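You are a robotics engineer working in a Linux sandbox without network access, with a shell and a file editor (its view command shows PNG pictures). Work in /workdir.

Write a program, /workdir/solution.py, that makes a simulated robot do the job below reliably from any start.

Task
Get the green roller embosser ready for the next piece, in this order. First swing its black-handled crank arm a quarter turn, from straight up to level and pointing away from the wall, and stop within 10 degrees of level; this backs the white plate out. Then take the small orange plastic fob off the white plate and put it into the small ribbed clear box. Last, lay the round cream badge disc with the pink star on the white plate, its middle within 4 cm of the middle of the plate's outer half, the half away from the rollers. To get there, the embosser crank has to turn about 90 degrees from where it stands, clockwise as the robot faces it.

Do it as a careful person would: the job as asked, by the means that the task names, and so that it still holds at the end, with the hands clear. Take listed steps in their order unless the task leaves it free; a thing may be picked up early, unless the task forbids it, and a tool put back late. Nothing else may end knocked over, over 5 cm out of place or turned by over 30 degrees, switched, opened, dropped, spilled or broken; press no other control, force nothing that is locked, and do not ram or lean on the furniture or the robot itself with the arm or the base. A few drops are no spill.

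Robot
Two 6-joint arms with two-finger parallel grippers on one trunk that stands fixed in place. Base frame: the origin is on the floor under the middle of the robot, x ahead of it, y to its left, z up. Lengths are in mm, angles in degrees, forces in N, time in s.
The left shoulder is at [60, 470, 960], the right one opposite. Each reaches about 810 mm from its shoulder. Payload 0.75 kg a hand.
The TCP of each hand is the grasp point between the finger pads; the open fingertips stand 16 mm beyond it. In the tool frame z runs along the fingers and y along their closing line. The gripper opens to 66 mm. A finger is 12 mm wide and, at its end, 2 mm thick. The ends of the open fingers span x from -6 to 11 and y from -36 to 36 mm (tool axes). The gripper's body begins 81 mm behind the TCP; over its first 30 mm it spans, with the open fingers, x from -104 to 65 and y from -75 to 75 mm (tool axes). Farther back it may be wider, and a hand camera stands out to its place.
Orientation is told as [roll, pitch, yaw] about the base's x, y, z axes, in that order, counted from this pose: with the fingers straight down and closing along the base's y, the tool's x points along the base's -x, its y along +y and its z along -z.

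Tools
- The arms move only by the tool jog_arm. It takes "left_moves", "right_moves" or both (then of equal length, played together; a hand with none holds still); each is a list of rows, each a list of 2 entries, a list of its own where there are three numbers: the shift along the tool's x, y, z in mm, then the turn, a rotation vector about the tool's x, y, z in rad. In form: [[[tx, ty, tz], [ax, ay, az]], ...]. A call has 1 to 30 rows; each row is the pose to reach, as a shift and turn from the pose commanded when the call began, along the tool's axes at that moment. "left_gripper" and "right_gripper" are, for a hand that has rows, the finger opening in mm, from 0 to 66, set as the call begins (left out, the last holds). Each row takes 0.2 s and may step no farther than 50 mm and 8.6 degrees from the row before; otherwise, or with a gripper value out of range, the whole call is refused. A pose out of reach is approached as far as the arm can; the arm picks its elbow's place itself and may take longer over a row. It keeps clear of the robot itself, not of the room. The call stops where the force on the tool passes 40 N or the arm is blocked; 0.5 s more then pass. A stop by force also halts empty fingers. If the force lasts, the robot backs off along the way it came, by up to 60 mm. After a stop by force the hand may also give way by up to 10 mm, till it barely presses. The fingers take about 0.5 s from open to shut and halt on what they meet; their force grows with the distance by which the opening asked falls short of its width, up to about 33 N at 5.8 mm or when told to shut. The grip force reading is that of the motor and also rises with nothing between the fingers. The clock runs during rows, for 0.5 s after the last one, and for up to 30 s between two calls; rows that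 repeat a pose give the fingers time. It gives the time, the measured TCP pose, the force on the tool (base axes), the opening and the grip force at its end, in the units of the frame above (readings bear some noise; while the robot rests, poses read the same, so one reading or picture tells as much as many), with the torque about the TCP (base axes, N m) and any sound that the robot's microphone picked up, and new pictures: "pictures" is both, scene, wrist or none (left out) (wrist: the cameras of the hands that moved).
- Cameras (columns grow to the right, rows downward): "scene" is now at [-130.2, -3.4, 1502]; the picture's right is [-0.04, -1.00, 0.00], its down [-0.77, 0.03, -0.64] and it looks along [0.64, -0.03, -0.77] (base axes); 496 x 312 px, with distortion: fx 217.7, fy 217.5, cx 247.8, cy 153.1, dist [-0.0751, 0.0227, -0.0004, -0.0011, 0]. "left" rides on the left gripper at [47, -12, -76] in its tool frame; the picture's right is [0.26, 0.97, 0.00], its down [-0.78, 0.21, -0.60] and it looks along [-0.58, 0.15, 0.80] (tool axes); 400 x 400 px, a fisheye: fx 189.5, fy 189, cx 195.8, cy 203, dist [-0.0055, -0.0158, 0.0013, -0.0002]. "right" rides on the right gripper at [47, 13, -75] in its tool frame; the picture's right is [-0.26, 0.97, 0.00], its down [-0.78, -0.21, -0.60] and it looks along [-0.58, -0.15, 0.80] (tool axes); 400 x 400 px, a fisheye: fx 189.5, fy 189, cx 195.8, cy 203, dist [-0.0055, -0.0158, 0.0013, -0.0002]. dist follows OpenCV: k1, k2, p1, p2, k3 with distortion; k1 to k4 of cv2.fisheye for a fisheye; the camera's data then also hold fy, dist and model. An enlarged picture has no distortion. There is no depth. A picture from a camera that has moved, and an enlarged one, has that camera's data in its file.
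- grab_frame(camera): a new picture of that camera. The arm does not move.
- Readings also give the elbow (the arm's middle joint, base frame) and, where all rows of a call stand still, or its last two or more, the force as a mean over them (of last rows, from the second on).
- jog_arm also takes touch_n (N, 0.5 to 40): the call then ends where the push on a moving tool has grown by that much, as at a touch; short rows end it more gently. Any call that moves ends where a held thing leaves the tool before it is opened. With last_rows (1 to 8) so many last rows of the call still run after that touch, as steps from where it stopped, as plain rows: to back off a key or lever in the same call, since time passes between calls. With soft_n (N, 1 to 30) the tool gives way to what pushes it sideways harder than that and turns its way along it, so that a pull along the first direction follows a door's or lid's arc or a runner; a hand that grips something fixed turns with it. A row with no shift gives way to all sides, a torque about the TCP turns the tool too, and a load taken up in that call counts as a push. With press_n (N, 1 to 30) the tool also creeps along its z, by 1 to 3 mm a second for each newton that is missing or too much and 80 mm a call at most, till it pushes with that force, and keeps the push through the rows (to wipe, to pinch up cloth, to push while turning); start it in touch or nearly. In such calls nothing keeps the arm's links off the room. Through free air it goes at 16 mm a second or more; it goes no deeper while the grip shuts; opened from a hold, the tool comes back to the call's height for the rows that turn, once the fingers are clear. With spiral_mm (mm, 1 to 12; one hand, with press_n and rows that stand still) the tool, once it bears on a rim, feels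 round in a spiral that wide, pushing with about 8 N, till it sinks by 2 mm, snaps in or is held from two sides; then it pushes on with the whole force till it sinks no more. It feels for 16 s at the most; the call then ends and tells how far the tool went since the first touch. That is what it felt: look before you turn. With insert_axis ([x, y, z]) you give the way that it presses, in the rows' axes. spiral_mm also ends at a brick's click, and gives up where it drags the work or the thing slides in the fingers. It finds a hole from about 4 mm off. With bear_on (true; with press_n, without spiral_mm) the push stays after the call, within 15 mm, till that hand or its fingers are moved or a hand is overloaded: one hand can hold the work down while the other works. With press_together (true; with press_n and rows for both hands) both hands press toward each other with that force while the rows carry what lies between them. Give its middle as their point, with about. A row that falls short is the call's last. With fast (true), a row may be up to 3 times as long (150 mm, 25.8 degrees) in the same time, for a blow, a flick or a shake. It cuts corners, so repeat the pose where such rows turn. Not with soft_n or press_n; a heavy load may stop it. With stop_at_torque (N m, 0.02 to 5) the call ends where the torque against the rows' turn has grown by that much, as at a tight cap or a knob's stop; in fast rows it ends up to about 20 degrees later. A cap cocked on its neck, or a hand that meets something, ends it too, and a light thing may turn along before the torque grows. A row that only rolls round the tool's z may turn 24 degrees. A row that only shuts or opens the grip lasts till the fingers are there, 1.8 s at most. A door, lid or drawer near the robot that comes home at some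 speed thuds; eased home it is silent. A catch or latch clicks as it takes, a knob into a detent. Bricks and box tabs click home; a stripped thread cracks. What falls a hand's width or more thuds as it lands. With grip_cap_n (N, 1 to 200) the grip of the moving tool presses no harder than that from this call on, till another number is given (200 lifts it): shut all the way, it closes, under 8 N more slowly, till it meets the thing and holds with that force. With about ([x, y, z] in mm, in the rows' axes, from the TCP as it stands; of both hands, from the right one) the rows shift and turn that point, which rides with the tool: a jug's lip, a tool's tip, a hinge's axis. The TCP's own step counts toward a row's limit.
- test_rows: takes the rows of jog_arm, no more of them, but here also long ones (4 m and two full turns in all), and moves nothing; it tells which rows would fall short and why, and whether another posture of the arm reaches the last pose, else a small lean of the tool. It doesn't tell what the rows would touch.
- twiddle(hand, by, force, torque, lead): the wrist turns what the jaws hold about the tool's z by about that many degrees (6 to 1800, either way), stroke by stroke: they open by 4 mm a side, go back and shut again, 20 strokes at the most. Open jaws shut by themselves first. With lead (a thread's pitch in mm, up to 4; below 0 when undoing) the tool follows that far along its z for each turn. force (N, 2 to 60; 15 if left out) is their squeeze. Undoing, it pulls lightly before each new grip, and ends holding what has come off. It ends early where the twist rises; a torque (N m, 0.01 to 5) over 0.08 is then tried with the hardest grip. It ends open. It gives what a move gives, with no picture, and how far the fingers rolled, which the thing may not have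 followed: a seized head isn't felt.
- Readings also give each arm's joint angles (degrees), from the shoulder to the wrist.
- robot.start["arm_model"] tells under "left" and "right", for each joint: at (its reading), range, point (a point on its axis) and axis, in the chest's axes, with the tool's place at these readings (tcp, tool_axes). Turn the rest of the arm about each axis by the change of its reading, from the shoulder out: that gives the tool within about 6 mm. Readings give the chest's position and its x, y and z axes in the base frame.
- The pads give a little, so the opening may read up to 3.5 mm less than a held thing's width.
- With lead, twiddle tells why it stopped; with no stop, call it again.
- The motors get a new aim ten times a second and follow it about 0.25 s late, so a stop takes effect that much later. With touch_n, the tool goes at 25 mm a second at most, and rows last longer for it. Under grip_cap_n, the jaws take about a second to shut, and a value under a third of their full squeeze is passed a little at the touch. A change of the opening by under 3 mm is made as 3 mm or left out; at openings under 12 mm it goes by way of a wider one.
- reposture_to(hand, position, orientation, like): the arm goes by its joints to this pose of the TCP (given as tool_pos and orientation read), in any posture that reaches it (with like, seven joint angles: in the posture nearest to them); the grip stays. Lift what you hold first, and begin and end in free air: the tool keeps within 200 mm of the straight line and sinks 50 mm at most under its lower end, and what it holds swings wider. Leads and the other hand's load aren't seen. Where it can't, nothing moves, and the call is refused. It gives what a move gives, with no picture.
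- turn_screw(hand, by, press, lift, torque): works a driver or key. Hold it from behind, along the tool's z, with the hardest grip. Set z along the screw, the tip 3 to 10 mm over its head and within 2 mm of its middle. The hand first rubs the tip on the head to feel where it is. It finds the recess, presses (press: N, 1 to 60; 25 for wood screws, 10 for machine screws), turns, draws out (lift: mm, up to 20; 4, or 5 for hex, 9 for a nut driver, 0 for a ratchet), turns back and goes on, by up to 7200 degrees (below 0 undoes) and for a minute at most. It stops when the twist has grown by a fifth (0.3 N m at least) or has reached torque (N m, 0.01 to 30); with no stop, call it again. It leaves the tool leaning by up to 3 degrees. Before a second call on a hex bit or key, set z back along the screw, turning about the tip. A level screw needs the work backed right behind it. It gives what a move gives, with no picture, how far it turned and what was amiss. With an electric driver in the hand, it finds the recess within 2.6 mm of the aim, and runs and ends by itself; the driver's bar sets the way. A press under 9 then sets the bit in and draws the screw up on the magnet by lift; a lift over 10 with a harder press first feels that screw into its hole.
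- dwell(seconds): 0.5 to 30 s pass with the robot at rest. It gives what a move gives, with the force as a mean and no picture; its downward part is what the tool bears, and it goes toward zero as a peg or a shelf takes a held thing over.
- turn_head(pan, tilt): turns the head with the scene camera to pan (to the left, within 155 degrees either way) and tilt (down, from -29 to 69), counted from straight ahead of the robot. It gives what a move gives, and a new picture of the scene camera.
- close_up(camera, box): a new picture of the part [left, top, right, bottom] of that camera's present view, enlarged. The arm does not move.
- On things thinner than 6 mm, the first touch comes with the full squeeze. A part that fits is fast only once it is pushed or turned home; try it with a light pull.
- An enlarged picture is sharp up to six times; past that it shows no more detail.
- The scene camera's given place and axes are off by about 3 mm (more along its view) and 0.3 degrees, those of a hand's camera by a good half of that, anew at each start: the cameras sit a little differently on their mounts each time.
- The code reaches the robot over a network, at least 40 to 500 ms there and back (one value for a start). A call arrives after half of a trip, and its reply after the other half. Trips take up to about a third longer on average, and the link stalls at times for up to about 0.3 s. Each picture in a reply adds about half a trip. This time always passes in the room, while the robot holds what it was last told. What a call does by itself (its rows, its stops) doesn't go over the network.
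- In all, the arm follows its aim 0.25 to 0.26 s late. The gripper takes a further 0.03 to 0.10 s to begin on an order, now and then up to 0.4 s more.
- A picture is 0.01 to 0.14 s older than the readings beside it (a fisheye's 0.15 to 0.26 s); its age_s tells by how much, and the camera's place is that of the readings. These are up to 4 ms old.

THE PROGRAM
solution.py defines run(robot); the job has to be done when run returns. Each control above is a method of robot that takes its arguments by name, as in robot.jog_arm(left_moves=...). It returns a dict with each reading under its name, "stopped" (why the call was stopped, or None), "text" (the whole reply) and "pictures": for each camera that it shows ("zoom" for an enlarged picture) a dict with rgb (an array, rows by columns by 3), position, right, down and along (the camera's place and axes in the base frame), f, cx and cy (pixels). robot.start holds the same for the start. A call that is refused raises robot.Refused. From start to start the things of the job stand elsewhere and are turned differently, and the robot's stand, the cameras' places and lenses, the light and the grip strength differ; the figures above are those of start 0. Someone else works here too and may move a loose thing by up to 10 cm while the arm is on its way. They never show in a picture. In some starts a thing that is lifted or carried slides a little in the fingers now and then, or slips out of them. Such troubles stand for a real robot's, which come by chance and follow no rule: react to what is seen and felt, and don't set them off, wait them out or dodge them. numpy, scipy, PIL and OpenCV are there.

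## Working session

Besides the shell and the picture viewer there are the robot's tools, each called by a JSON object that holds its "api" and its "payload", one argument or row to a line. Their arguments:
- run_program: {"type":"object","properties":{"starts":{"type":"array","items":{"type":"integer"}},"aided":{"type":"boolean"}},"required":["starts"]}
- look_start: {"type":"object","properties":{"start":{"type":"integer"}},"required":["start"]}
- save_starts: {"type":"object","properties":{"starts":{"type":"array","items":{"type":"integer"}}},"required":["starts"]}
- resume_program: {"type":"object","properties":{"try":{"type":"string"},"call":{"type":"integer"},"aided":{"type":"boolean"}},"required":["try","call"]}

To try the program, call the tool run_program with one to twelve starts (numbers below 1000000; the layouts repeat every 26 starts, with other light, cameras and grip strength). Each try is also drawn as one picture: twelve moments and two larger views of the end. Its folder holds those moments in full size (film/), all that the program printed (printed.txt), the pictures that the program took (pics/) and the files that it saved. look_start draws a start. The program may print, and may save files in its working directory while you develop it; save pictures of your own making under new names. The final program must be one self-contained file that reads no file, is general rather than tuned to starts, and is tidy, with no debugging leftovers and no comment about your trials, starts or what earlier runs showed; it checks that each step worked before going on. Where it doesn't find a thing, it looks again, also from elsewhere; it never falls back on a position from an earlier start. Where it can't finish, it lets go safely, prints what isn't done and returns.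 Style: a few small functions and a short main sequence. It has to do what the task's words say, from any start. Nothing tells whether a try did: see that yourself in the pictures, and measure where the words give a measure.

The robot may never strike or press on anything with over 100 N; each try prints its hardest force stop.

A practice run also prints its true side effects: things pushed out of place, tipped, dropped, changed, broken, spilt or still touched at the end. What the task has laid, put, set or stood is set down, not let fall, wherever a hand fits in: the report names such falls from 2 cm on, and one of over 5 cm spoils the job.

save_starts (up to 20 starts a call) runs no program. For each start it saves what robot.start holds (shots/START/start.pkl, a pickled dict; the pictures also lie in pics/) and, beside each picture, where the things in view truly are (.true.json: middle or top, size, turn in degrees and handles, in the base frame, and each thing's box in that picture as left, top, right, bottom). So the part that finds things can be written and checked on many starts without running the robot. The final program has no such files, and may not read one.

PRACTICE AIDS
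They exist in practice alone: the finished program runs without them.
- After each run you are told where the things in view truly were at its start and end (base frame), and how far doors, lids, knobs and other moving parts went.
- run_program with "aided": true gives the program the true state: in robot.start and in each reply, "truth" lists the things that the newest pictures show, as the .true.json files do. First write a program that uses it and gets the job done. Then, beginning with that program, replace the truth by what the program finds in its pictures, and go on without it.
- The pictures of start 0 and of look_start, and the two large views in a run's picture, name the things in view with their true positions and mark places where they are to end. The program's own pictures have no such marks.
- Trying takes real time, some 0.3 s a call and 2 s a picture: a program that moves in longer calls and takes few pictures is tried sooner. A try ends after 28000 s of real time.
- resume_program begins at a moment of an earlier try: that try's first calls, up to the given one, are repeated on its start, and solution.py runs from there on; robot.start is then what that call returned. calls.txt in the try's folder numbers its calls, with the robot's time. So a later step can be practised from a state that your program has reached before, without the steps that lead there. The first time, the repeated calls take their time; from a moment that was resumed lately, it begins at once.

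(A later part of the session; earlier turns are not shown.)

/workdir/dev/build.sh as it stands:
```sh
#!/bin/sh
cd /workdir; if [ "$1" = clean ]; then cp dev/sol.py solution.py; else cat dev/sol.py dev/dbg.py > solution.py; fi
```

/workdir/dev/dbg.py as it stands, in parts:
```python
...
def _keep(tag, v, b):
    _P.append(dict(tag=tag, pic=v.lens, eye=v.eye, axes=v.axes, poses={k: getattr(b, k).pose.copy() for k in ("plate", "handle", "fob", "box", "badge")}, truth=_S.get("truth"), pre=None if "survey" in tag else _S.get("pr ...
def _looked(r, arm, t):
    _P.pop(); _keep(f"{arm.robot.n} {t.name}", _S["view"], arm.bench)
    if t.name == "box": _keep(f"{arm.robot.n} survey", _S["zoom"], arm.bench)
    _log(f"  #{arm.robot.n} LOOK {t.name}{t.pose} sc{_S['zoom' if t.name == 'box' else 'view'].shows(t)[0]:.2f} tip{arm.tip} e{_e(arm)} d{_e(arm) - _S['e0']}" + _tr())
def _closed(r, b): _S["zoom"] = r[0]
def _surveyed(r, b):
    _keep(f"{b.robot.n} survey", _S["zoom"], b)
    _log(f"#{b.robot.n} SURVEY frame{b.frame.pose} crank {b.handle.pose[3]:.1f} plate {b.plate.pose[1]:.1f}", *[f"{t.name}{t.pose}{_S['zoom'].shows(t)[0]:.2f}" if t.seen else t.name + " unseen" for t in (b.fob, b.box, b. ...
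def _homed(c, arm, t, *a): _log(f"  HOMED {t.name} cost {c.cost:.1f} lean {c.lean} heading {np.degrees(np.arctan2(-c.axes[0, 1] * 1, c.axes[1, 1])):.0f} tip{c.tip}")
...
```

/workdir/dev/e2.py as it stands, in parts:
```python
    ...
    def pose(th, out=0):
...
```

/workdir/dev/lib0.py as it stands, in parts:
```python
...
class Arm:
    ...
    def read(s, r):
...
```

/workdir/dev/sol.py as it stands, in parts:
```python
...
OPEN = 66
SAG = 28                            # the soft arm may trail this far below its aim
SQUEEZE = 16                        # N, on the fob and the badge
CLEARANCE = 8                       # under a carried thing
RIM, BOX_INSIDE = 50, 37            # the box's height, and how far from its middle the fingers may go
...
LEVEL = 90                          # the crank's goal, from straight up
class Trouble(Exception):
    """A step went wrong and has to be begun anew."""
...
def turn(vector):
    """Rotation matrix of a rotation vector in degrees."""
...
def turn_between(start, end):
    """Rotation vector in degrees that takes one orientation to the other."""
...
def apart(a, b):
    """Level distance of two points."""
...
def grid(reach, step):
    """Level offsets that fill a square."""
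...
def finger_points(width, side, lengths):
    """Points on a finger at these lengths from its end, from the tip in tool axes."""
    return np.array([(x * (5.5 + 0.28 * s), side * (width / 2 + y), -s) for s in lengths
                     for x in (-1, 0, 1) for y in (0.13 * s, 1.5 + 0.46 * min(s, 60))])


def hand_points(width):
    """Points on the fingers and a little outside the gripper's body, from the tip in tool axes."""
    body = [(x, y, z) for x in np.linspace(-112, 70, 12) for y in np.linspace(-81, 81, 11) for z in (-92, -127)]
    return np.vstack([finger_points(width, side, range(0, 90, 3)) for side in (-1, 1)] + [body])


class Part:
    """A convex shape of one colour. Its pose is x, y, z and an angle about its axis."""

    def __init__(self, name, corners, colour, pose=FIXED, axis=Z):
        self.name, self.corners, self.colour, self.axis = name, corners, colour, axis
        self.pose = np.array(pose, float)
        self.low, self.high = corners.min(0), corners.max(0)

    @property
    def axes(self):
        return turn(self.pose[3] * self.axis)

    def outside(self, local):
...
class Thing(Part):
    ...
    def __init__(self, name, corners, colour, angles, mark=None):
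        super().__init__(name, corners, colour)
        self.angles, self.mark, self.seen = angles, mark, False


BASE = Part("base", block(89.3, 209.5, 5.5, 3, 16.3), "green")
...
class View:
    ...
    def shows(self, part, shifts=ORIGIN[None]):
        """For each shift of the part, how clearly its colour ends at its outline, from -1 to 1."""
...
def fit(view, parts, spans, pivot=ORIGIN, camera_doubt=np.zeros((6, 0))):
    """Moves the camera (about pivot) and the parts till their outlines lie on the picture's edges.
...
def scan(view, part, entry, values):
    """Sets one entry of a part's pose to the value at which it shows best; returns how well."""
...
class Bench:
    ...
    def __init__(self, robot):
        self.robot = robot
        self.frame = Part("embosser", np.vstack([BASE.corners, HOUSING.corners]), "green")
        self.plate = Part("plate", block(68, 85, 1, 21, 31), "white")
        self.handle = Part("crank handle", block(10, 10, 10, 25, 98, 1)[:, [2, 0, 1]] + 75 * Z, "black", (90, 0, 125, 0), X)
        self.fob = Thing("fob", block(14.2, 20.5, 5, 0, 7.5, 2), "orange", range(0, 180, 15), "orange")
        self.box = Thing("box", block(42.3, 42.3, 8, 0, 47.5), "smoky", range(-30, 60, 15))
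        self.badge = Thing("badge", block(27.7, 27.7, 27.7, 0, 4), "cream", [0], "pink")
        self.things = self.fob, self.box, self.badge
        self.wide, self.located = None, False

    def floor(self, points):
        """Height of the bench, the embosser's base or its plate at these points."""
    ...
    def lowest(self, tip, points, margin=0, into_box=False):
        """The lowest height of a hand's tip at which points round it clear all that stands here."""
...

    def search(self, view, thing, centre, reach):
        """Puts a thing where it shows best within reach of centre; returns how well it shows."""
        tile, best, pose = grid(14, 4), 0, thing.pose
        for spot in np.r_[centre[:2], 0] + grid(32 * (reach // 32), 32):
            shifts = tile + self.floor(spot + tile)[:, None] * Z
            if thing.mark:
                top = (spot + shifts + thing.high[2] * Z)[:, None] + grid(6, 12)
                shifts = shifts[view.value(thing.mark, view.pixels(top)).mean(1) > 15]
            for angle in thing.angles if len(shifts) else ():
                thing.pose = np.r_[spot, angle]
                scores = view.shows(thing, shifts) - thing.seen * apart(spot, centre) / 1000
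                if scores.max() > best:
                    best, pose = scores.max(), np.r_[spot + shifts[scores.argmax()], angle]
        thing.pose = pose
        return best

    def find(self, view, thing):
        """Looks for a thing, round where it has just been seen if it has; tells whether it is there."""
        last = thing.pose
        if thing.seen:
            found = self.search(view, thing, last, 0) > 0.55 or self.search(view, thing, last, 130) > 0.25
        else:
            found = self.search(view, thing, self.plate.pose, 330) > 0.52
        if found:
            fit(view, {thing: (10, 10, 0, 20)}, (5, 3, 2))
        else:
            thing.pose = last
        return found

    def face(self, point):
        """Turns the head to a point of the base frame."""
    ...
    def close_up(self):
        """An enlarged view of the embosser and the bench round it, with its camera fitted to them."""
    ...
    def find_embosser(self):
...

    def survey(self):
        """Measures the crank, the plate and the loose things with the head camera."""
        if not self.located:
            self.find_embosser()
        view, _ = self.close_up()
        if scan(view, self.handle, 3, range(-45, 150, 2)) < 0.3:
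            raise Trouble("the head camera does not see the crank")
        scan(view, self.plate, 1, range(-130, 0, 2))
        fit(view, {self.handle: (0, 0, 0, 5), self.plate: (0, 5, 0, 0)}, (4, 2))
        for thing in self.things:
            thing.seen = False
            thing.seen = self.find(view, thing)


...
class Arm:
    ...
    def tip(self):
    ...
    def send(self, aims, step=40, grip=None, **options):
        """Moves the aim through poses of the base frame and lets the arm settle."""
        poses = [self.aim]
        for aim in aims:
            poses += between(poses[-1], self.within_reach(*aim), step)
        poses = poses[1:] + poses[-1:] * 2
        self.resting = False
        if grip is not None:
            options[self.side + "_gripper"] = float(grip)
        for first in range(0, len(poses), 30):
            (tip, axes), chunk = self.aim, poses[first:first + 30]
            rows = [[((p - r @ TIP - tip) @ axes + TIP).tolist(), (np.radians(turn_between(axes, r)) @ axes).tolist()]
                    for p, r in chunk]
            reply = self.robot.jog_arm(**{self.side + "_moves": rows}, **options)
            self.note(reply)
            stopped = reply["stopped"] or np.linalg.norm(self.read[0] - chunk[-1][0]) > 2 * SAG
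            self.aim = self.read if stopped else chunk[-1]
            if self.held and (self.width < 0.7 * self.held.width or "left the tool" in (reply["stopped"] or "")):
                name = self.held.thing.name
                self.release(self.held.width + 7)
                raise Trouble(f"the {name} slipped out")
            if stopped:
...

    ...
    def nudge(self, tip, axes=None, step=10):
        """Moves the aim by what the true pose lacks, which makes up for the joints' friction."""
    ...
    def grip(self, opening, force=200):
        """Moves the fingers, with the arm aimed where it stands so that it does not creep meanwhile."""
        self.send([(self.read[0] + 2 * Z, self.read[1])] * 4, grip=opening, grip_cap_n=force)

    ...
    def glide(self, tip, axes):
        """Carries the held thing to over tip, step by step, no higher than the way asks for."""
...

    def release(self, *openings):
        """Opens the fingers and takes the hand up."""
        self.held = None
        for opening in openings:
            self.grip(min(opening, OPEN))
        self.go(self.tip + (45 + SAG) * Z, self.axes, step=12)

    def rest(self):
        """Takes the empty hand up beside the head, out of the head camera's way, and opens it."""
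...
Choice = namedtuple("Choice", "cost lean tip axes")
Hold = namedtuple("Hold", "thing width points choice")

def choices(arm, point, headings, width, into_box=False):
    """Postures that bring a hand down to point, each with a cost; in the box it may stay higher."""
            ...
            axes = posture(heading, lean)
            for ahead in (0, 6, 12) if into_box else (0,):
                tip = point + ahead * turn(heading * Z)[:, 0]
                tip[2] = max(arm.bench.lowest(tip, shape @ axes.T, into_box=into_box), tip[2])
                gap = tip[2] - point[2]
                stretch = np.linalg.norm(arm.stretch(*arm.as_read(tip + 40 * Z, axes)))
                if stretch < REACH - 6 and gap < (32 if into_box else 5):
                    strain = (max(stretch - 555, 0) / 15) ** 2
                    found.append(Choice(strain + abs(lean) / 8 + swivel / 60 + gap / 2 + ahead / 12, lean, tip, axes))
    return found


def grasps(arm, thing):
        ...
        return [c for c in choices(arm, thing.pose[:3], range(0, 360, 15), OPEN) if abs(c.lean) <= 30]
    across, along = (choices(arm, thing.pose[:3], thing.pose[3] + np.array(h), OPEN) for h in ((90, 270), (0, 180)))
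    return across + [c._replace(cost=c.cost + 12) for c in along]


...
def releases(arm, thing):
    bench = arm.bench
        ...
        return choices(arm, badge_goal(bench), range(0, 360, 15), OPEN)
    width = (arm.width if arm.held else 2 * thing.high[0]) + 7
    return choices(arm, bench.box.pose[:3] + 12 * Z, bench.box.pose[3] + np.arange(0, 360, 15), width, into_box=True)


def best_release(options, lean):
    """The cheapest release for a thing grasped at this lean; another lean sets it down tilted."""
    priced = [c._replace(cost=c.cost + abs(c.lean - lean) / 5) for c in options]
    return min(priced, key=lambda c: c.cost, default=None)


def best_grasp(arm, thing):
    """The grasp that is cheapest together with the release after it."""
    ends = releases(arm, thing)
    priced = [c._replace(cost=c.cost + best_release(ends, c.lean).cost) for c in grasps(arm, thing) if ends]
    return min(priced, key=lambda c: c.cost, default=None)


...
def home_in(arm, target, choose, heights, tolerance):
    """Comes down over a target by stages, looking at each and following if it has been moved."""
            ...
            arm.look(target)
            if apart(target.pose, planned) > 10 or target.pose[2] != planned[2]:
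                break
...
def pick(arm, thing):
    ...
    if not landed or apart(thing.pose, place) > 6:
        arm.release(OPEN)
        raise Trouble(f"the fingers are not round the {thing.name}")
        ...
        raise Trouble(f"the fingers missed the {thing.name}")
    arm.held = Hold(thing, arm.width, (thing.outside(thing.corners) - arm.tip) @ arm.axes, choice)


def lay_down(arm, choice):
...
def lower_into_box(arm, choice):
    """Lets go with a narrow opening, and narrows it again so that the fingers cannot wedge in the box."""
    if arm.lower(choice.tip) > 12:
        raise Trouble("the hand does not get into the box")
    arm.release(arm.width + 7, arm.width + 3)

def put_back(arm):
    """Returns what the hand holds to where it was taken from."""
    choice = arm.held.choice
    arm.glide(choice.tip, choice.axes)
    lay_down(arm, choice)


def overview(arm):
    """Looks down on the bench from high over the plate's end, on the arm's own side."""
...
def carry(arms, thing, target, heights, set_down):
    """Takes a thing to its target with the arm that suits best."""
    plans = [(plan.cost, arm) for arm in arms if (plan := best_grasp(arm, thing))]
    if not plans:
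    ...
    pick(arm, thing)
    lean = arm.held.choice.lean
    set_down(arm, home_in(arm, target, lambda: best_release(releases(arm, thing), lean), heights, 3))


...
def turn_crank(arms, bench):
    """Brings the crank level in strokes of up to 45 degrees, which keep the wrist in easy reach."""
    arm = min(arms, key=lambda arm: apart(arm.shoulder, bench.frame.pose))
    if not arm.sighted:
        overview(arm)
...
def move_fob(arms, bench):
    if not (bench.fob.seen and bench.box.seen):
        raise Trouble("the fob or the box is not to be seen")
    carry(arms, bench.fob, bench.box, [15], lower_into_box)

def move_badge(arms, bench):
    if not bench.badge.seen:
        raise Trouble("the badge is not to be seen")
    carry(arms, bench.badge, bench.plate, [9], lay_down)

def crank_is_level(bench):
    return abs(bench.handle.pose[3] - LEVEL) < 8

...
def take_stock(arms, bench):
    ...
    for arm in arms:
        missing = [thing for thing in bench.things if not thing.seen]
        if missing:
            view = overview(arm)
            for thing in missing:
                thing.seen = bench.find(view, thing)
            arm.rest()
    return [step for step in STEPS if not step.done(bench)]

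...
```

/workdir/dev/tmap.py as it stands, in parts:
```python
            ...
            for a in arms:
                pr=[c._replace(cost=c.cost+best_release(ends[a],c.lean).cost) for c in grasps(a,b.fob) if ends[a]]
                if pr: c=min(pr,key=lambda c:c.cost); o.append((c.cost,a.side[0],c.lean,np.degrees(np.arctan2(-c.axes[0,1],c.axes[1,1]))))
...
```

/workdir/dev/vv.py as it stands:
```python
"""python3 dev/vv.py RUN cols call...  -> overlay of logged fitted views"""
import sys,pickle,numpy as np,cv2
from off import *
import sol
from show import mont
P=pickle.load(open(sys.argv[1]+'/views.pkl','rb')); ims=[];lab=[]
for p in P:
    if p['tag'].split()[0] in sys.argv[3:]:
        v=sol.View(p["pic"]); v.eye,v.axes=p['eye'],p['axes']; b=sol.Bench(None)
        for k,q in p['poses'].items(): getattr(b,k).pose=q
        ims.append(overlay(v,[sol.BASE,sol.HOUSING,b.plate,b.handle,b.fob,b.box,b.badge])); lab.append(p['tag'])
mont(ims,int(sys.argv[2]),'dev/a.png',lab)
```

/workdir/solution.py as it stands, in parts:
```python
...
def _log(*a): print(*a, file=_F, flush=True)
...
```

View /workdir/dev/a.png

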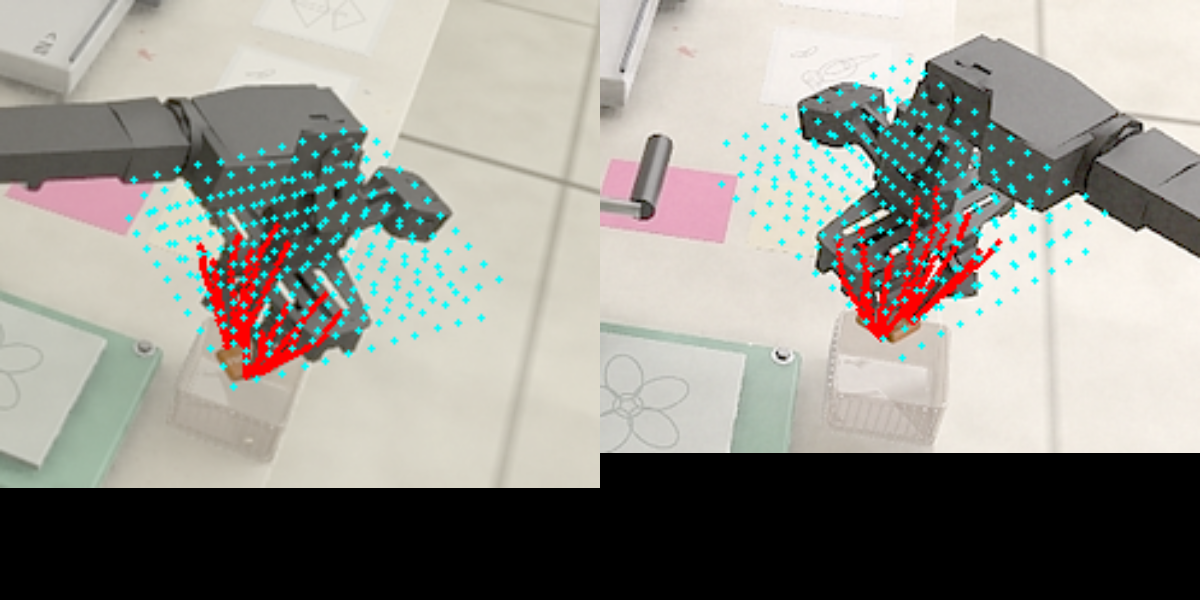

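```bash
cd /workdir; cp dev/sol.py dev/sol_v3.py; python3 - <<'E'
p='dev/sol.py'; s=open(p).read()
def rep(a,b,n=1):
    global s
    assert s.count(a)==n,(a,s.count(a)); s=s.replace(a,b)
rep('''    return np.array([(x * (5.5 + 0.28 * s), side * (width / 2 + y), -s) for s in lengths
                     for x in (-1, 0, 1) for y in (0.13 * s, 1.5 + 0.46 * min(s, 60))])
''','''    return np.array([(x, side * (width / 2 + y), -s) for s in lengths
                     for x in (-5.5 - 0.28 * s - 0.25 * np.clip(s - 16, 0, 25), 0, 5.5 + 0.28 * s)
                     for y in (0.13 * s, 1.5 + 0.46 * min(s, 60))])
''')
rep('''    """Points on the fingers and a little outside the gripper's body, from the tip in tool axes."""
    body = [(x, y, z) for x in np.linspace(-112, 70, 12) for y in np.linspace(-81, 81, 11) for z in (-92, -127)]
''','''    """Points on the fingers and a little outside the gripper's cross-shaped body, from the tip in tool axes."""
    body = [(x, y, z) for x in np.linspace(-112, 70, 13) for y in np.linspace(-81, 81, 13) for z in (-92, -127)
            if min(abs(x), abs(y)) < 42]
''')
rep('''        self.pose = np.array(pose, float)
        self.low, self.high = corners.min(0), corners.max(0)

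    @property
    def axes(self):
        return turn(self.pose[3] * self.axis)
''','''        self.pose, self.tilt, self.seen = np.array(pose, float), np.eye(3), False
        self.low, self.high = corners.min(0), corners.max(0)

    @property
    def axes(self):
        return self.tilt @ turn(self.pose[3] * self.axis)
''')
rep('''        self.angles, self.mark, self.seen = angles, mark, False

''','''        self.angles, self.mark = angles, mark
        self.sole = np.vstack([corners[corners[:, 2] == 0] * share for share in np.linspace(0, 1, 10)])

''')
rep('''for side in (-1, 1)]


# ---------------------------------------------------------------- pictures''','''for side in (-1, 1)]
TILTS = turn([angle * turn(way * Z) @ X for angle in range(0, 46, 3) for way in range(0, 360, 45)])


# ---------------------------------------------------------------- pictures''')
rep('''        tile, best, pose = grid(14, 4), 0, thing.pose
''','''        tile, best, pose, thing.tilt = grid(14, 4), 0, thing.pose, np.eye(3)
''')
rep('''        last = thing.pose
        if thing.seen:''','''        last, tilt = thing.pose, thing.tilt
        if thing.seen:''')
rep('''        if found:
            fit(view, {thing: (10, 10, 0, 20)}, (5, 3, 2))
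        else:
            thing.pose = last
        return found
''','''        if not found:
            thing.pose, thing.tilt = last, tilt
            return False
        fit(view, {thing: (10, 10, 0, 20)}, (5, 3, 2))
        if thing is not self.box:
            start = thing.pose
            poses = [start + (*shift, 0) for shift in sorted(grid(15, 3), key=np.linalg.norm)]
            self.settle(thing, max(poses, key=lambda pose: view.shows(self.settle(thing, pose))[0]))
            fit(view, {thing: (10, 10, 0, 20)}, (5, 3, 2))
        return True
''')
rep('''    def search(self, view, thing, centre, reach):
        """Puts a thing where''','''    def settle(self, thing, pose):
        """Rests a thing at this place; over an edge it tips till its middle lies lowest."""
        place, sole = np.r_[pose[:2], 0], thing.sole @ turn(pose[3] * Z).T
        tilts = TILTS if np.ptp(self.floor(sole + place)) else TILTS[:1]
        points = sole @ tilts.transpose(0, 2, 1)
        heights = (self.floor(points + place) - points[..., 2]).max(1)
        thing.pose, thing.tilt = np.r_[pose[:2], heights.min(), pose[3]], tilts[heights.argmin()]
        return thing

    def search(self, view, thing, centre, reach):
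        """Lays a thing flat where''')
rep('''    def survey(self):
        """Measures the crank, the plate and the loose things with the head camera."""
        if not self.located:
            self.find_embosser()
        view, _ = self.close_up()
        if scan(view, self.handle, 3, range(-45, 150, 2)) < 0.3:
            raise Trouble("the head camera does not see the crank")
        scan(view, self.plate, 1, range(-130, 0, 2))
        fit(view, {self.handle: (0, 0, 0, 5), self.plate: (0, 5, 0, 0)}, (4, 2))
        for thing in self.things:
            thing.seen = False
            thing.seen = self.find(view, thing)
''','''    def examine(self, view):
        """Measures in a view whatever has not been seen yet."""
        if not self.handle.seen:
            self.handle.seen = scan(view, self.handle, 3, range(-45, 150, 2)) > 0.3
            scan(view, self.plate, 1, range(-130, 0, 2))
            fit(view, {self.handle: (0, 0, 0, 5), self.plate: (0, 5, 0, 0)}, (4, 2))
        for thing in self.fob, self.box, self.badge:
            thing.seen = thing.seen or self.find(view, thing)

    def survey(self):
        """Measures everything anew with the head camera."""
        if not self.located:
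            self.find_embosser()
        for part in self.movables:
            part.seen = False
        self.examine(self.close_up()[0])
''')
rep("        self.things = self.fob, self.box, self.badge\n","        self.movables = self.handle, self.fob, self.box, self.badge\n")
rep("self.release(self.held.width + 7)","self.release(self.held.width + PLAY)")
rep("CLEARANCE = 8 ","PLAY = 4                            # how much wider the fingers open to let go in a narrow place\nCLEARANCE = 8 ")
rep("self.read[0] + 2 * Z, self.read[1]","self.read[0] + SAG / 4 * Z, self.read[1]")
rep('''    def release(self, *openings):
        """Opens the fingers and takes the hand up."""
        self.held = None
        for opening in openings:
            self.grip(min(opening, OPEN))
''','''    def release(self, opening=OPEN):
        """Opens the fingers and takes the hand up."""
        self.held = None
        self.grip(min(opening, OPEN))
''')
rep("arm.release(OPEN)","arm.release()",3)
rep('Hold = namedtuple("Hold", "thing width points choice")','Hold = namedtuple("Hold", "thing width points up grasp")')
rep("for ahead in (0, 6, 12) if into_box else (0,):","for ahead in (-3, 3, 9, 15) if into_box else (0,):")
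rep('''tip[2] = max(arm.bench.lowest(tip, shape @ axes.T, into_box=into_box), tip[2])
                gap = tip[2] - point[2]
''','''tip[2] = max(arm.bench.lowest(tip, shape @ axes.T, into_box=into_box), tip[2] - 3)
                gap = max(tip[2] - point[2], 0)
''')
rep("gap < (32 if into_box else 5)","gap < (27 if into_box else 5)")
rep("else 2 * thing.high[0]) + 7\n","else 2 * thing.high[0]) + PLAY\n")
rep("bench.box.pose[:3] + 12 * Z","bench.box.pose[:3] + 17 * Z")
rep('''def best_release(options, lean):
    """The cheapest release for a thing grasped at this lean; another lean sets it down tilted."""
    priced = [c._replace(cost=c.cost + abs(c.lean - lean) / 5) for c in options]
    return min(priced, key=lambda c: c.cost, default=None)


def best_grasp(arm, thing):
    """The grasp that is cheapest together with the release after it."""
    ends = releases(arm, thing)
    priced = [c._replace(cost=c.cost + best_release(ends, c.lean).cost) for c in grasps(arm, thing) if ends]
    return min(priced, key=lambda c: c.cost, default=None)
''','''def cheapest(options, surcharge):
    costs = [c.cost + surcharge(c) for c in options]
    return options[np.argmin(costs)]._replace(cost=min(costs)) if options else None


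def best_release(options, up):
    """The release that suits a thing whose top faces up in tool axes: it is to come down level."""
    return cheapest(options, lambda c: 12 * np.arccos(min(c.axes[2] @ up, 1)))


def best_grasp(arm, thing):
    """The grasp that is cheapest together with the release after it; it is to close along the thing's face."""
    ends, up = releases(arm, thing), thing.tilt[:, 2]
    options = grasps(arm, thing) if ends else []
    return cheapest(options, lambda c: best_release(ends, up @ c.axes).cost + 60 * abs(up @ c.axes[:, 1]))
''')
rep("or target.pose[2] != planned[2]:","or abs(target.pose[2] - planned[2]) > 3:")
rep('''    arm.held = Hold(thing, arm.width, (thing.outside(thing.corners) - arm.tip) @ arm.axes, choice)
''','''    points = (thing.outside(thing.corners) - arm.tip) @ arm.axes
    arm.held = Hold(thing, arm.width, points, thing.tilt[:, 2] @ choice.axes, choice)
''')
rep('''    """Lets go with a narrow opening, and narrows it again so that the fingers cannot wedge in the box."""
''','''    """Lets go near the box's floor, opening so little that the fingers cannot wedge between its walls."""
''')
rep("arm.release(arm.width + 7, arm.width + 3)","arm.release(arm.width + PLAY)")
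rep('''    choice = arm.held.choice
    arm.glide(choice.tip, choice.axes)
    lay_down(arm, choice)
''','''    grasp = arm.held.grasp
    arm.glide(grasp.tip, grasp.axes)
    lay_down(arm, grasp)
''')
rep('''    lean = arm.held.choice.lean
    set_down(arm, home_in(arm, target, lambda: best_release(releases(arm, thing), lean), heights, 3))
''','''    set_down(arm, home_in(arm, target, lambda: best_release(releases(arm, thing), arm.held.up), heights, 3))
''')
rep('''    plans = [(plan.cost, arm)''','''    if not thing.seen:
        raise Trouble(f"the {thing.name} is not to be seen")
    plans = [(plan.cost, arm)''')
rep('''    if not (bench.fob.seen and bench.box.seen):
        raise Trouble("the fob or the box is not to be seen")
''','''    if not bench.box.seen:
        raise Trouble("the box is not to be seen")
''')
rep('''    if not bench.badge.seen:
        raise Trouble("the badge is not to be seen")
''','')
rep('''    arm = min(arms, key=lambda arm: apart(arm.shoulder, bench.frame.pose))
''','''    if not bench.handle.seen:
        raise Trouble("the crank is not to be seen")
    arm = min(arms, key=lambda arm: apart(arm.shoulder, bench.frame.pose))
''')
rep("return abs(bench.handle.pose[3] - LEVEL) < 8","return bench.handle.seen and abs(bench.handle.pose[3] - LEVEL) < 7")
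rep('''        missing = [thing for thing in bench.things if not thing.seen]
        if missing:
            view = overview(arm)
            for thing in missing:
                thing.seen = bench.find(view, thing)
            arm.rest()
''','''        if not all(part.seen for part in bench.movables):
            bench.examine(overview(arm))
            arm.rest()
''')
open(p,'w').write(s)
p='dev/tplan.py'; s=open(p).read()
s=s.replace("g.lean)","g.axes[2])"); open(p,'w').write(s)
p='dev/tmap.py'; s=open(p).read()
s=s.replace("c.lean).cost","c.axes[2]).cost"); open(p,'w').write(s)
p='dev/dbg.py'; s=open(p).read()
s=s.replace('''LOOK {t.name}{t.pose} sc''','''LOOK {t.name}{t.pose}{_tl(t)} sc''').replace('''f"{t.name}{t.pose}{_S''','''f"{t.name}{t.pose}{_tl(t)}{_S''').replace("def _closed(","def _tl(t): return '' if t.tilt[2, 2] > 0.9999 else f'TILT{turn_between(np.eye(3), t.tilt)}'\ndef _closed(")
s=s.replace('''truth=_S.get("truth"), pre''','''tilts={k: getattr(b, k).tilt.copy() for k in ("fob", "badge")}, truth=_S.get("truth"), pre''')
open(p,'w').write(s)
p='dev/vv.py'; s=open(p).read()
s=s.replace("        ims.append(","        for k,q in p.get('tilts',{}).items(): getattr(b,k).tilt=q\n        ims.append("); open(p,'w').write(s)
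E
python3 dev/tplan.py; python3 dev/tmap.py
```

```text
(460, 200)
   fob l cost 17.1 lean  5 head  -90 z 31.5 | cost 15.6 lean 30 head  -90 z 22.3 | cost 28.2 lean 45 head  -60 z 41.7 1.8
   fob r cost  7.9 lean 20 head   90 z 32.9 | cost  3.0 lean 20 head   90 z 14.0 | cost  3.8 lean 20 head   -0 z 14.0 2.1
   badge l cost  3.5 lean  5 head  -75 z  0.5 | cost  1.2 lean  0 head  -45 z 31.0 |  0.7
   badge r cost  7.0 lean 20 head   60 z  1.9 | cost  3.5 lean 20 head   60 z 32.9 |  0.7
(460, 250)
   fob l cost  9.1 lean  5 head  -90 z 31.5 | cost  7.5 lean 20 head  -90 z 14.0 | cost 21.0 lean 35 head  -45 z 31.4 2.1
   fob r cost 12.5 lean 35 head   90 z 34.2 | cost  5.6 lean 25 head   90 z 16.9 | cost 10.3 lean 35 head   -0 z 23.5 1.8
   badge l cost  0.2 lean  0 head  -60 z  0.0 | cost  0.1 lean  0 head  -45 z 31.0 |  0.7
   badge r cost 10.8 lean 30 head   60 z  2.7 | cost  5.6 lean 30 head   60 z 33.8 |  0.7
(460, 300)
   fob l cost  4.5 lean  5 head  -90 z 31.5 | cost  2.9 lean  5 head  -45 z 18.4 | cost 13.1 lean 25 head  -45 z 19.2 2.2
   fob r cost 18.4 lean 45 head   90 z 34.9 | cost  7.8 lean 25 head   90 z 16.9 | cost 15.7 lean 40 head   45 z 32.4 1.8
   badge l cost  0.1 lean  0 head  -60 z  0.0 | cost  0.0 lean  0 head  -45 z 31.0 |  0.7
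   badge r cost 16.1 lean 30 head   60 z  2.7 | cost 10.9 lean 40 head   60 z 34.5 |  0.7
(460, 350)
   fob l cost  0.6 lean  0 head  -90 z 31.0 | cost -0.2 lean  0 head  -45 z 14.0 | cost  8.0 lean 20 head   -0 z 14.0 1.8
   badge l cost  0.1 lean  0 head  -60 z  0.0 | cost  0.1 lean  0 head  -45 z 31.0 |  0.7
(510, 250)
   fob l cost 16.0 lean  5 head  -90 z 31.5 | cost 14.4 lean 25 head  -45 z 19.2 | cost 27.9 lean 45 head  -45 z 40.1 1.7
   fob r cost 17.0 lean 45 head   90 z 34.9 | cost  8.1 lean 25 head   90 z 16.9 | cost 16.1 lean 40 head   45 z 32.4 2.1
   badge l cost  0.7 lean  0 head  -60 z  0.0 | cost  0.0 lean  0 head  -45 z 31.0 |  0.6
   badge r cost 13.5 lean 30 head   60 z  2.7 | cost  8.4 lean 35 head   60 z 34.2 |  1.0
(510, 300)
   fob l cost  9.4 lean  5 head  -90 z 31.5 | cost  7.7 lean 20 head  -45 z 19.0 | cost 21.6 lean 35 head  -45 z 31.4 2.2
   badge l cost  0.1 lean  0 head  -60 z  0.0 | cost  0.1 lean  0 head  -45 z 31.0 |  0.7
   badge r cost 19.4 lean 30 head   60 z  2.7 | cost 14.3 lean 45 head   60 z 34.9 |  0.7
(510, 350)
   fob l cost  4.4 lean  5 head  -90 z 31.5 | cost  2.6 lean  5 head  -45 z 18.4 | cost 13.7 lean 25 head   -0 z 16.9 1.8
   badge l cost  0.2 lean  0 head  -60 z  0.0 | cost  0.2 lean  0 head  -45 z 31.0 |  0.9
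(460, 200)
-65   12r l 35 h  90 |   13r l 35 h  90 |   14r l 40 h  90 |   16r l 45 h  90 |       none      
-80   10r l 25 h  90 |   11r l 30 h  90 |   13r l 35 h  90 |   15r l 40 h  90 |       none      
-95    8r l 25 h  90 |   10r l 25 h  90 |   11r l 30 h  90 |   13r l 35 h  90 |   15r l 40 h  90
-110    7r l 20 h  90 |    8r l 25 h  90 |   10r l 25 h  90 |   12r l 30 h  90 |   14r l 35 h  90
-130    6r l 15 h  90 |    7r l 20 h  90 |    8r l 20 h  90 |    9r l 25 h  90 |   12r l 30 h  90
-150    4r l 10 h  90 |    5r l 15 h  90 |    7r l 15 h  90 |    8r l 20 h  90 |   10r l 25 h  90
(510, 250)
-65   28l l-30 h -90 |   28l l-30 h -90 |   28l l-30 h -90 |   34l l-40 h -90 |       none      
-80   19r l 45 h  90 |   24l l-20 h -90 |   24l l-20 h -90 |   29l l-30 h -90 |       none      
-95   17r l 45 h  90 |   20r l 45 h  90 |   22l l-15 h -90 |   24l l-20 h -90 |   26l l-20 h -90
-110   15r l 40 h  90 |   17r l 45 h  90 |   18l l -5 h -90 |   22l l-15 h -90 |   25l l-15 h -90
-130   13r l 35 h  90 |   15r l 40 h  90 |   16l l  5 h -90 |   16l l  0 h -90 |   24l l-10 h -90
-150   11r l 30 h  90 |   13r l 35 h  90 |   15r l 40 h  90 |   16l l 15 h -90 |   21l l -5 h -90
(510, 350)
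-65   16l l-30 h -90 |   16l l-30 h -90 |   16l l-30 h -90 |   20l l-40 h -90 |       none      
-80   12l l-20 h -90 |   12l l-20 h -90 |   12l l-20 h -90 |   16l l-30 h -90 |       none      
-95   10l l-15 h -90 |   10l l-15 h -90 |   10l l-15 h -90 |   12l l-20 h -90 |   12l l-20 h -90
-110    6l l -5 h -90 |    7l l -5 h -90 |    7l l -5 h -90 |   10l l-15 h -90 |   11l l-15 h -90
-130    4l l  5 h -90 |    4l l  5 h -90 |    4l l  5 h -90 |    5l l  0 h -90 |   10l l-10 h -90
-150    4l l  5 h -90 |    4l l  5 h -90 |    4l l  5 h -90 |    4l l  5 h -90 |    7l l -5 h -90
```

```bash
cd /workdir; python3 - <<'E'
p='dev/sol.py'; s=open(p).read()
def rep(a,b,n=1):
    global s
    assert s.count(a)==n,(a,s.count(a)); s=s.replace(a,b)
rep('''                tip[2] = max(arm.bench.lowest(tip, shape @ axes.T, into_box=into_box), tip[2] - 3)
                gap = max(tip[2] - point[2], 0)
''','''                gap = arm.bench.lowest(tip, shape @ axes.T, into_box=into_box) - point[2]
                tip[2] += max(gap, -3)
''')
rep(" + gap / 2 + ahead / 12, lean"," + gap / 2, lean")
rep('''    across, along = (choices(arm, thing.pose[:3], thing.pose[3] + np.array(h), OPEN) for h in ((90, 270), (0, 180)))
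    return across + [c._replace(cost=c.cost + 12) for c in along]
''','''    surcharges = {90: 0, 75: 8, 105: 8, 0: 12}      # by heading, from the fob's short side; best across its width
    return [c._replace(cost=c.cost + surcharge) for heading, surcharge in surcharges.items()
            for c in choices(arm, thing.pose[:3], thing.pose[3] + heading + np.array([0, 180]), OPEN)]
''')
open(p,'w').write(s)
E
python3 dev/tmap.py | egrep -v '^-1[135]0'
cat > dev/droptest.py <<'E'

# ======== recovery test: let go over an edge once per thing
import random as _rnd
_carry = carry; _dropped = set()
def carry(arms, thing, target, heights, set_down):
    if thing.name in _dropped: return _carry(arms, thing, target, heights, set_down)
    plans = [(plan.cost, arm) for arm in arms if (plan := best_grasp(arm, thing))]
    _, arm = min(plans, key=lambda plan: plan[0])
    if not arm.sighted: overview(arm)
    pick(arm, thing); _dropped.add(thing.name)
    c = best_release(releases(arm, thing), arm.held.up)
    y = _rnd.choice((-167.5, -209.5)) - _rnd.uniform(2, 26 if thing.name == "badge" else 14)
    u = (y - arm.tip[1]) / (c.tip[1] - arm.tip[1])
    p = arm.tip + u * (c.tip - arm.tip); r = turn(u * turn_between(arm.axes, c.axes)) @ arm.axes
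    arm.glide(p, r); arm.nudge(np.r_[p[:2], 56 if thing.name == "fob" else 44]); _log("TESTDROP", p)
    arm.release(arm.width + 6)
    raise Trouble("test drop")
E
sh dev/build.sh; cat dev/droptest.py >> solution.py
```

```text
(460, 200)
-65    8r l 35 h  90 |    9r l 35 h  90 |   11r l 40 h  90 |   13r l 45 h  90 |       none      
-80    6r l 25 h  90 |    7r l 30 h  90 |    9r l 35 h  90 |   11r l 40 h  90 |   19r l 40 h  75
-95    5r l 25 h  90 |    6r l 25 h  90 |    8r l 30 h  90 |    9r l 35 h  90 |   12r l 40 h  90
(510, 250)
-65   26l l-30 h -90 |   26l l-30 h -90 |   26l l-30 h -90 |   33l l-40 h -90 |       none      
-80   19r l 45 h  90 |   23l l-20 h -90 |   23l l-20 h -90 |   27l l-30 h -90 |   35l l-30 h-105
-95   17r l 45 h  90 |   20r l 45 h  90 |   21l l-15 h -90 |   23l l-20 h -90 |   25l l-20 h -90
(510, 350)
-65   12l l-30 h -90 |   12l l-30 h -90 |   12l l-30 h -90 |   16l l-40 h -90 |       none      
-80    8l l-20 h -90 |    8l l-20 h -90 |    8l l-20 h -90 |   12l l-30 h -90 |   20l l-30 h-105
-95    6l l-15 h -90 |    6l l-15 h -90 |    6l l-15 h -90 |    8l l-20 h -90 |    8l l-20 h -90
```

{"api": "run_program", "payload": {
  "starts": [12,13,14,15],
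  "aided": true
}}

```text
start 12: the program ran to its end; ended at 352 s after 132 calls; force stops 0; side effects: none; picture: runs/016_start12/film.png
truly, at the start (base frame, mm): embosser crank middle [501.0, 250.0, 977.0], turned to 180.0 degrees (shut 0.0, open 720.0); prepaid fob middle [370.0, 145.0, 835.0], turned -90.0 degrees; ribbed clear box middle [440.0, -25.0, 825.0], turned -90.0 degrees; printed badge front middle [280.0, -20.0, 802.0], turned -90.0 degrees; embosser platen top top [370.0, 195.0, 831.0], turned 0.0 degrees; embosser platen middle [370.0, 195.0, 826.0], slid to 55.0 (shut 0.0, open 220.0); glitter shaker middle [598.0, 584.0, 1278.0], turned 3.0 degrees
truly, at the end (base frame, mm): embosser crank middle [501.0, 198.0, 926.0], turned to 91.4 degrees (shut 0.0, open 720.0); prepaid fob middle [441.0, 31.0, 815.0], turned -4.0 degrees; ribbed clear box middle [440.0, -25.0, 825.0], turned -90.0 degrees; printed badge front middle [280.0, -20.0, 802.0], turned -90.0 degrees; embosser platen top top [370.0, 168.0, 831.0], turned 0.0 degrees; embosser roller middle [370.0, 250.0, 853.0], turned to 72.7 degrees (shut 0.0, open 360.0); embosser platen middle [370.0, 168.0, 826.0], slid to 27.9 (shut 0.0, open 220.0)
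truly, parts that move: embosser crank turns from 0 (shut) to 720 (open) degrees: 180 at the start, 91.4 to 180 on the way, 91.4 at the end; embosser platen slides from 0 (shut) to 220 (open) mm: 55 at the start, 27.9 to 55 on the way, 27.9 at the end; embosser roller turns from 0 (shut) to 360 (open) degrees: 72.7 at the start, 72.7 to 72.7 on the way, 72.7 at the end
Trouble: test drop
Trouble: no arm can take the fob to the box
Trouble: no arm can take the fob to the box
Trouble: no arm can take the fob to the box
Trouble: no arm can take the fob to the box
Trouble: no arm can take the fob to the box
Trouble: no arm can take the fob to the box
Trouble: the fob is out of reach
Trouble: no arm can take the fob to the box
Trouble: no arm can take the fob to the box
Not done: put the fob into the box; lay the badge on the plate

start 13: the program ran to its end; ended at 374 s after 213 calls; force stops 0; side effects: none; picture: runs/016_start13/film.png
truly, at the start (base frame, mm): embosser crank middle [551.0, 350.0, 977.0], turned to 180.0 degrees (shut 0.0, open 720.0); prepaid fob middle [420.0, 245.0, 835.0], turned -90.0 degrees; ribbed clear box middle [490.0, 75.0, 825.0], turned -90.0 degrees; printed badge front middle [330.0, 80.0, 802.0], turned -90.0 degrees; embosser platen top top [420.0, 295.0, 831.0], turned 0.0 degrees; embosser platen middle [420.0, 295.0, 826.0], slid to 55.0 (shut 0.0, open 220.0)
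truly, at the end (base frame, mm): embosser crank middle [551.0, 298.0, 927.0], turned to 91.9 degrees (shut 0.0, open 720.0); prepaid fob middle [484.0, 78.0, 808.0], turned 5.0 degrees; ribbed clear box middle [490.0, 76.0, 825.0], turned -90.0 degrees; printed badge front middle [420.0, 219.0, 833.0], turned -73.0 degrees; embosser platen top top [420.0, 268.0, 831.0], turned 0.0 degrees; embosser roller middle [420.0, 350.0, 853.0], turned to 73.1 degrees (shut 0.0, open 360.0); embosser platen middle [420.0, 268.0, 826.0], slid to 28.1 (shut 0.0, open 220.0); glitter shaker middle [560.0, 684.0, 1278.0], turned 8.0 degrees
truly, parts that move: embosser crank turns from 0 (shut) to 720 (open) degrees: 180 at the start, 91.9 to 180 on the way, 91.9 at the end; embosser platen slides from 0 (shut) to 220 (open) mm: 55 at the start, 28.1 to 55 on the way, 28.1 at the end; embosser roller turns from 0 (shut) to 360 (open) degrees: 73.2 at the start, 73.1 to 73.2 on the way, 73.1 at the end
Trouble: test drop
Trouble: the fingers are not round the fob
Trouble: the hand camera does not see the badge
Trouble: test drop
All done.

start 14: the program ran to its end; ended at 340 s after 177 calls; force stops 0; side effects: none; picture: runs/016_start14/film.png
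truly, at the start (base frame, mm): embosser crank middle [501.0, 300.0, 977.0], turned to 180.0 degrees (shut 0.0, open 720.0); prepaid fob middle [370.0, 195.0, 835.0], turned -90.0 degrees; ribbed clear box middle [440.0, 25.0, 825.0], turned -90.0 degrees; printed badge front middle [280.0, 30.0, 802.0], turned -90.0 degrees; embosser platen top top [370.0, 245.0, 831.0], turned 0.0 degrees; embosser platen middle [370.0, 245.0, 826.0], slid to 55.0 (shut 0.0, open 220.0)
truly, at the end (base frame, mm): embosser crank middle [501.0, 248.0, 925.0], turned to 90.2 degrees (shut 0.0, open 720.0); prepaid fob middle [438.0, 29.0, 808.0], turned -91.0 degrees; ribbed clear box middle [440.0, 25.0, 825.0], turned -90.0 degrees; printed badge front middle [369.0, 169.0, 833.0], turned -43.0 degrees; embosser platen top top [370.0, 218.0, 831.0], turned 0.0 degrees; embosser roller middle [370.0, 300.0, 853.0], turned to 71.7 degrees (shut 0.0, open 360.0); embosser platen middle [370.0, 218.0, 826.0], slid to 27.5 (shut 0.0, open 220.0)
truly, parts that move: embosser crank turns from 0 (shut) to 720 (open) degrees: 180 at the start, 90.2 to 180 on the way, 90.2 at the end; embosser platen slides from 0 (shut) to 220 (open) mm: 55 at the start, 27.5 to 55 on the way, 27.5 at the end; embosser roller turns from 0 (shut) to 360 (open) degrees: 73.4 at the start, 71.7 to 73.4 on the way, 71.7 at the end; embosser roller bearings slides from 0 (shut) to 3 (open) mm: -0 at the start, -0 to -0 on the way, -0 at the end
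Trouble: test drop
Trouble: test drop
Trouble: the fingers missed the badge
All done.

start 15: the program ran to its end; ended at 352 s after 190 calls; force stops 0; side effects: none; picture: runs/016_start15/film.png
truly, at the start (base frame, mm): embosser crank middle [501.0, 300.0, 977.0], turned to 180.0 degrees (shut 0.0, open 720.0); prepaid fob middle [370.0, 195.0, 835.0], turned -90.0 degrees; ribbed clear box middle [440.0, 25.0, 825.0], turned -90.0 degrees; printed badge front middle [280.0, 30.0, 802.0], turned -90.0 degrees; embosser platen top top [370.0, 245.0, 831.0], turned 0.0 degrees; embosser platen middle [370.0, 245.0, 826.0], slid to 55.0 (shut 0.0, open 220.0); glitter shaker middle [598.0, 634.0, 1278.0], turned 3.0 degrees
truly, at the end (base frame, mm): embosser crank middle [501.0, 248.0, 927.0], turned to 91.8 degrees (shut 0.0, open 720.0); prepaid fob middle [443.0, 18.0, 808.0], turned 88.0 degrees; ribbed clear box middle [440.0, 15.0, 825.0], turned -90.0 degrees; printed badge front middle [370.0, 173.0, 833.0], turned -64.0 degrees; embosser platen top top [370.0, 218.0, 831.0], turned 0.0 degrees; embosser roller middle [370.0, 300.0, 853.0], turned to 73.0 degrees (shut 0.0, open 360.0); embosser platen middle [370.0, 218.0, 826.0], slid to 28.0 (shut 0.0, open 220.0)
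truly, parts that move: embosser crank turns from 0 (shut) to 720 (open) degrees: 180 at the start, 91.8 to 180.3 on the way, 91.8 at the end; embosser platen slides from 0 (shut) to 220 (open) mm: 55 at the start, 28 to 55.1 on the way, 28 at the end; embosser roller turns from 0 (shut) to 360 (open) degrees: 73.2 at the start, 73 to 73.2 on the way, 73 at the end
Trouble: test drop
Trouble: the fingers are not round the fob
Trouble: test drop
All done.
```

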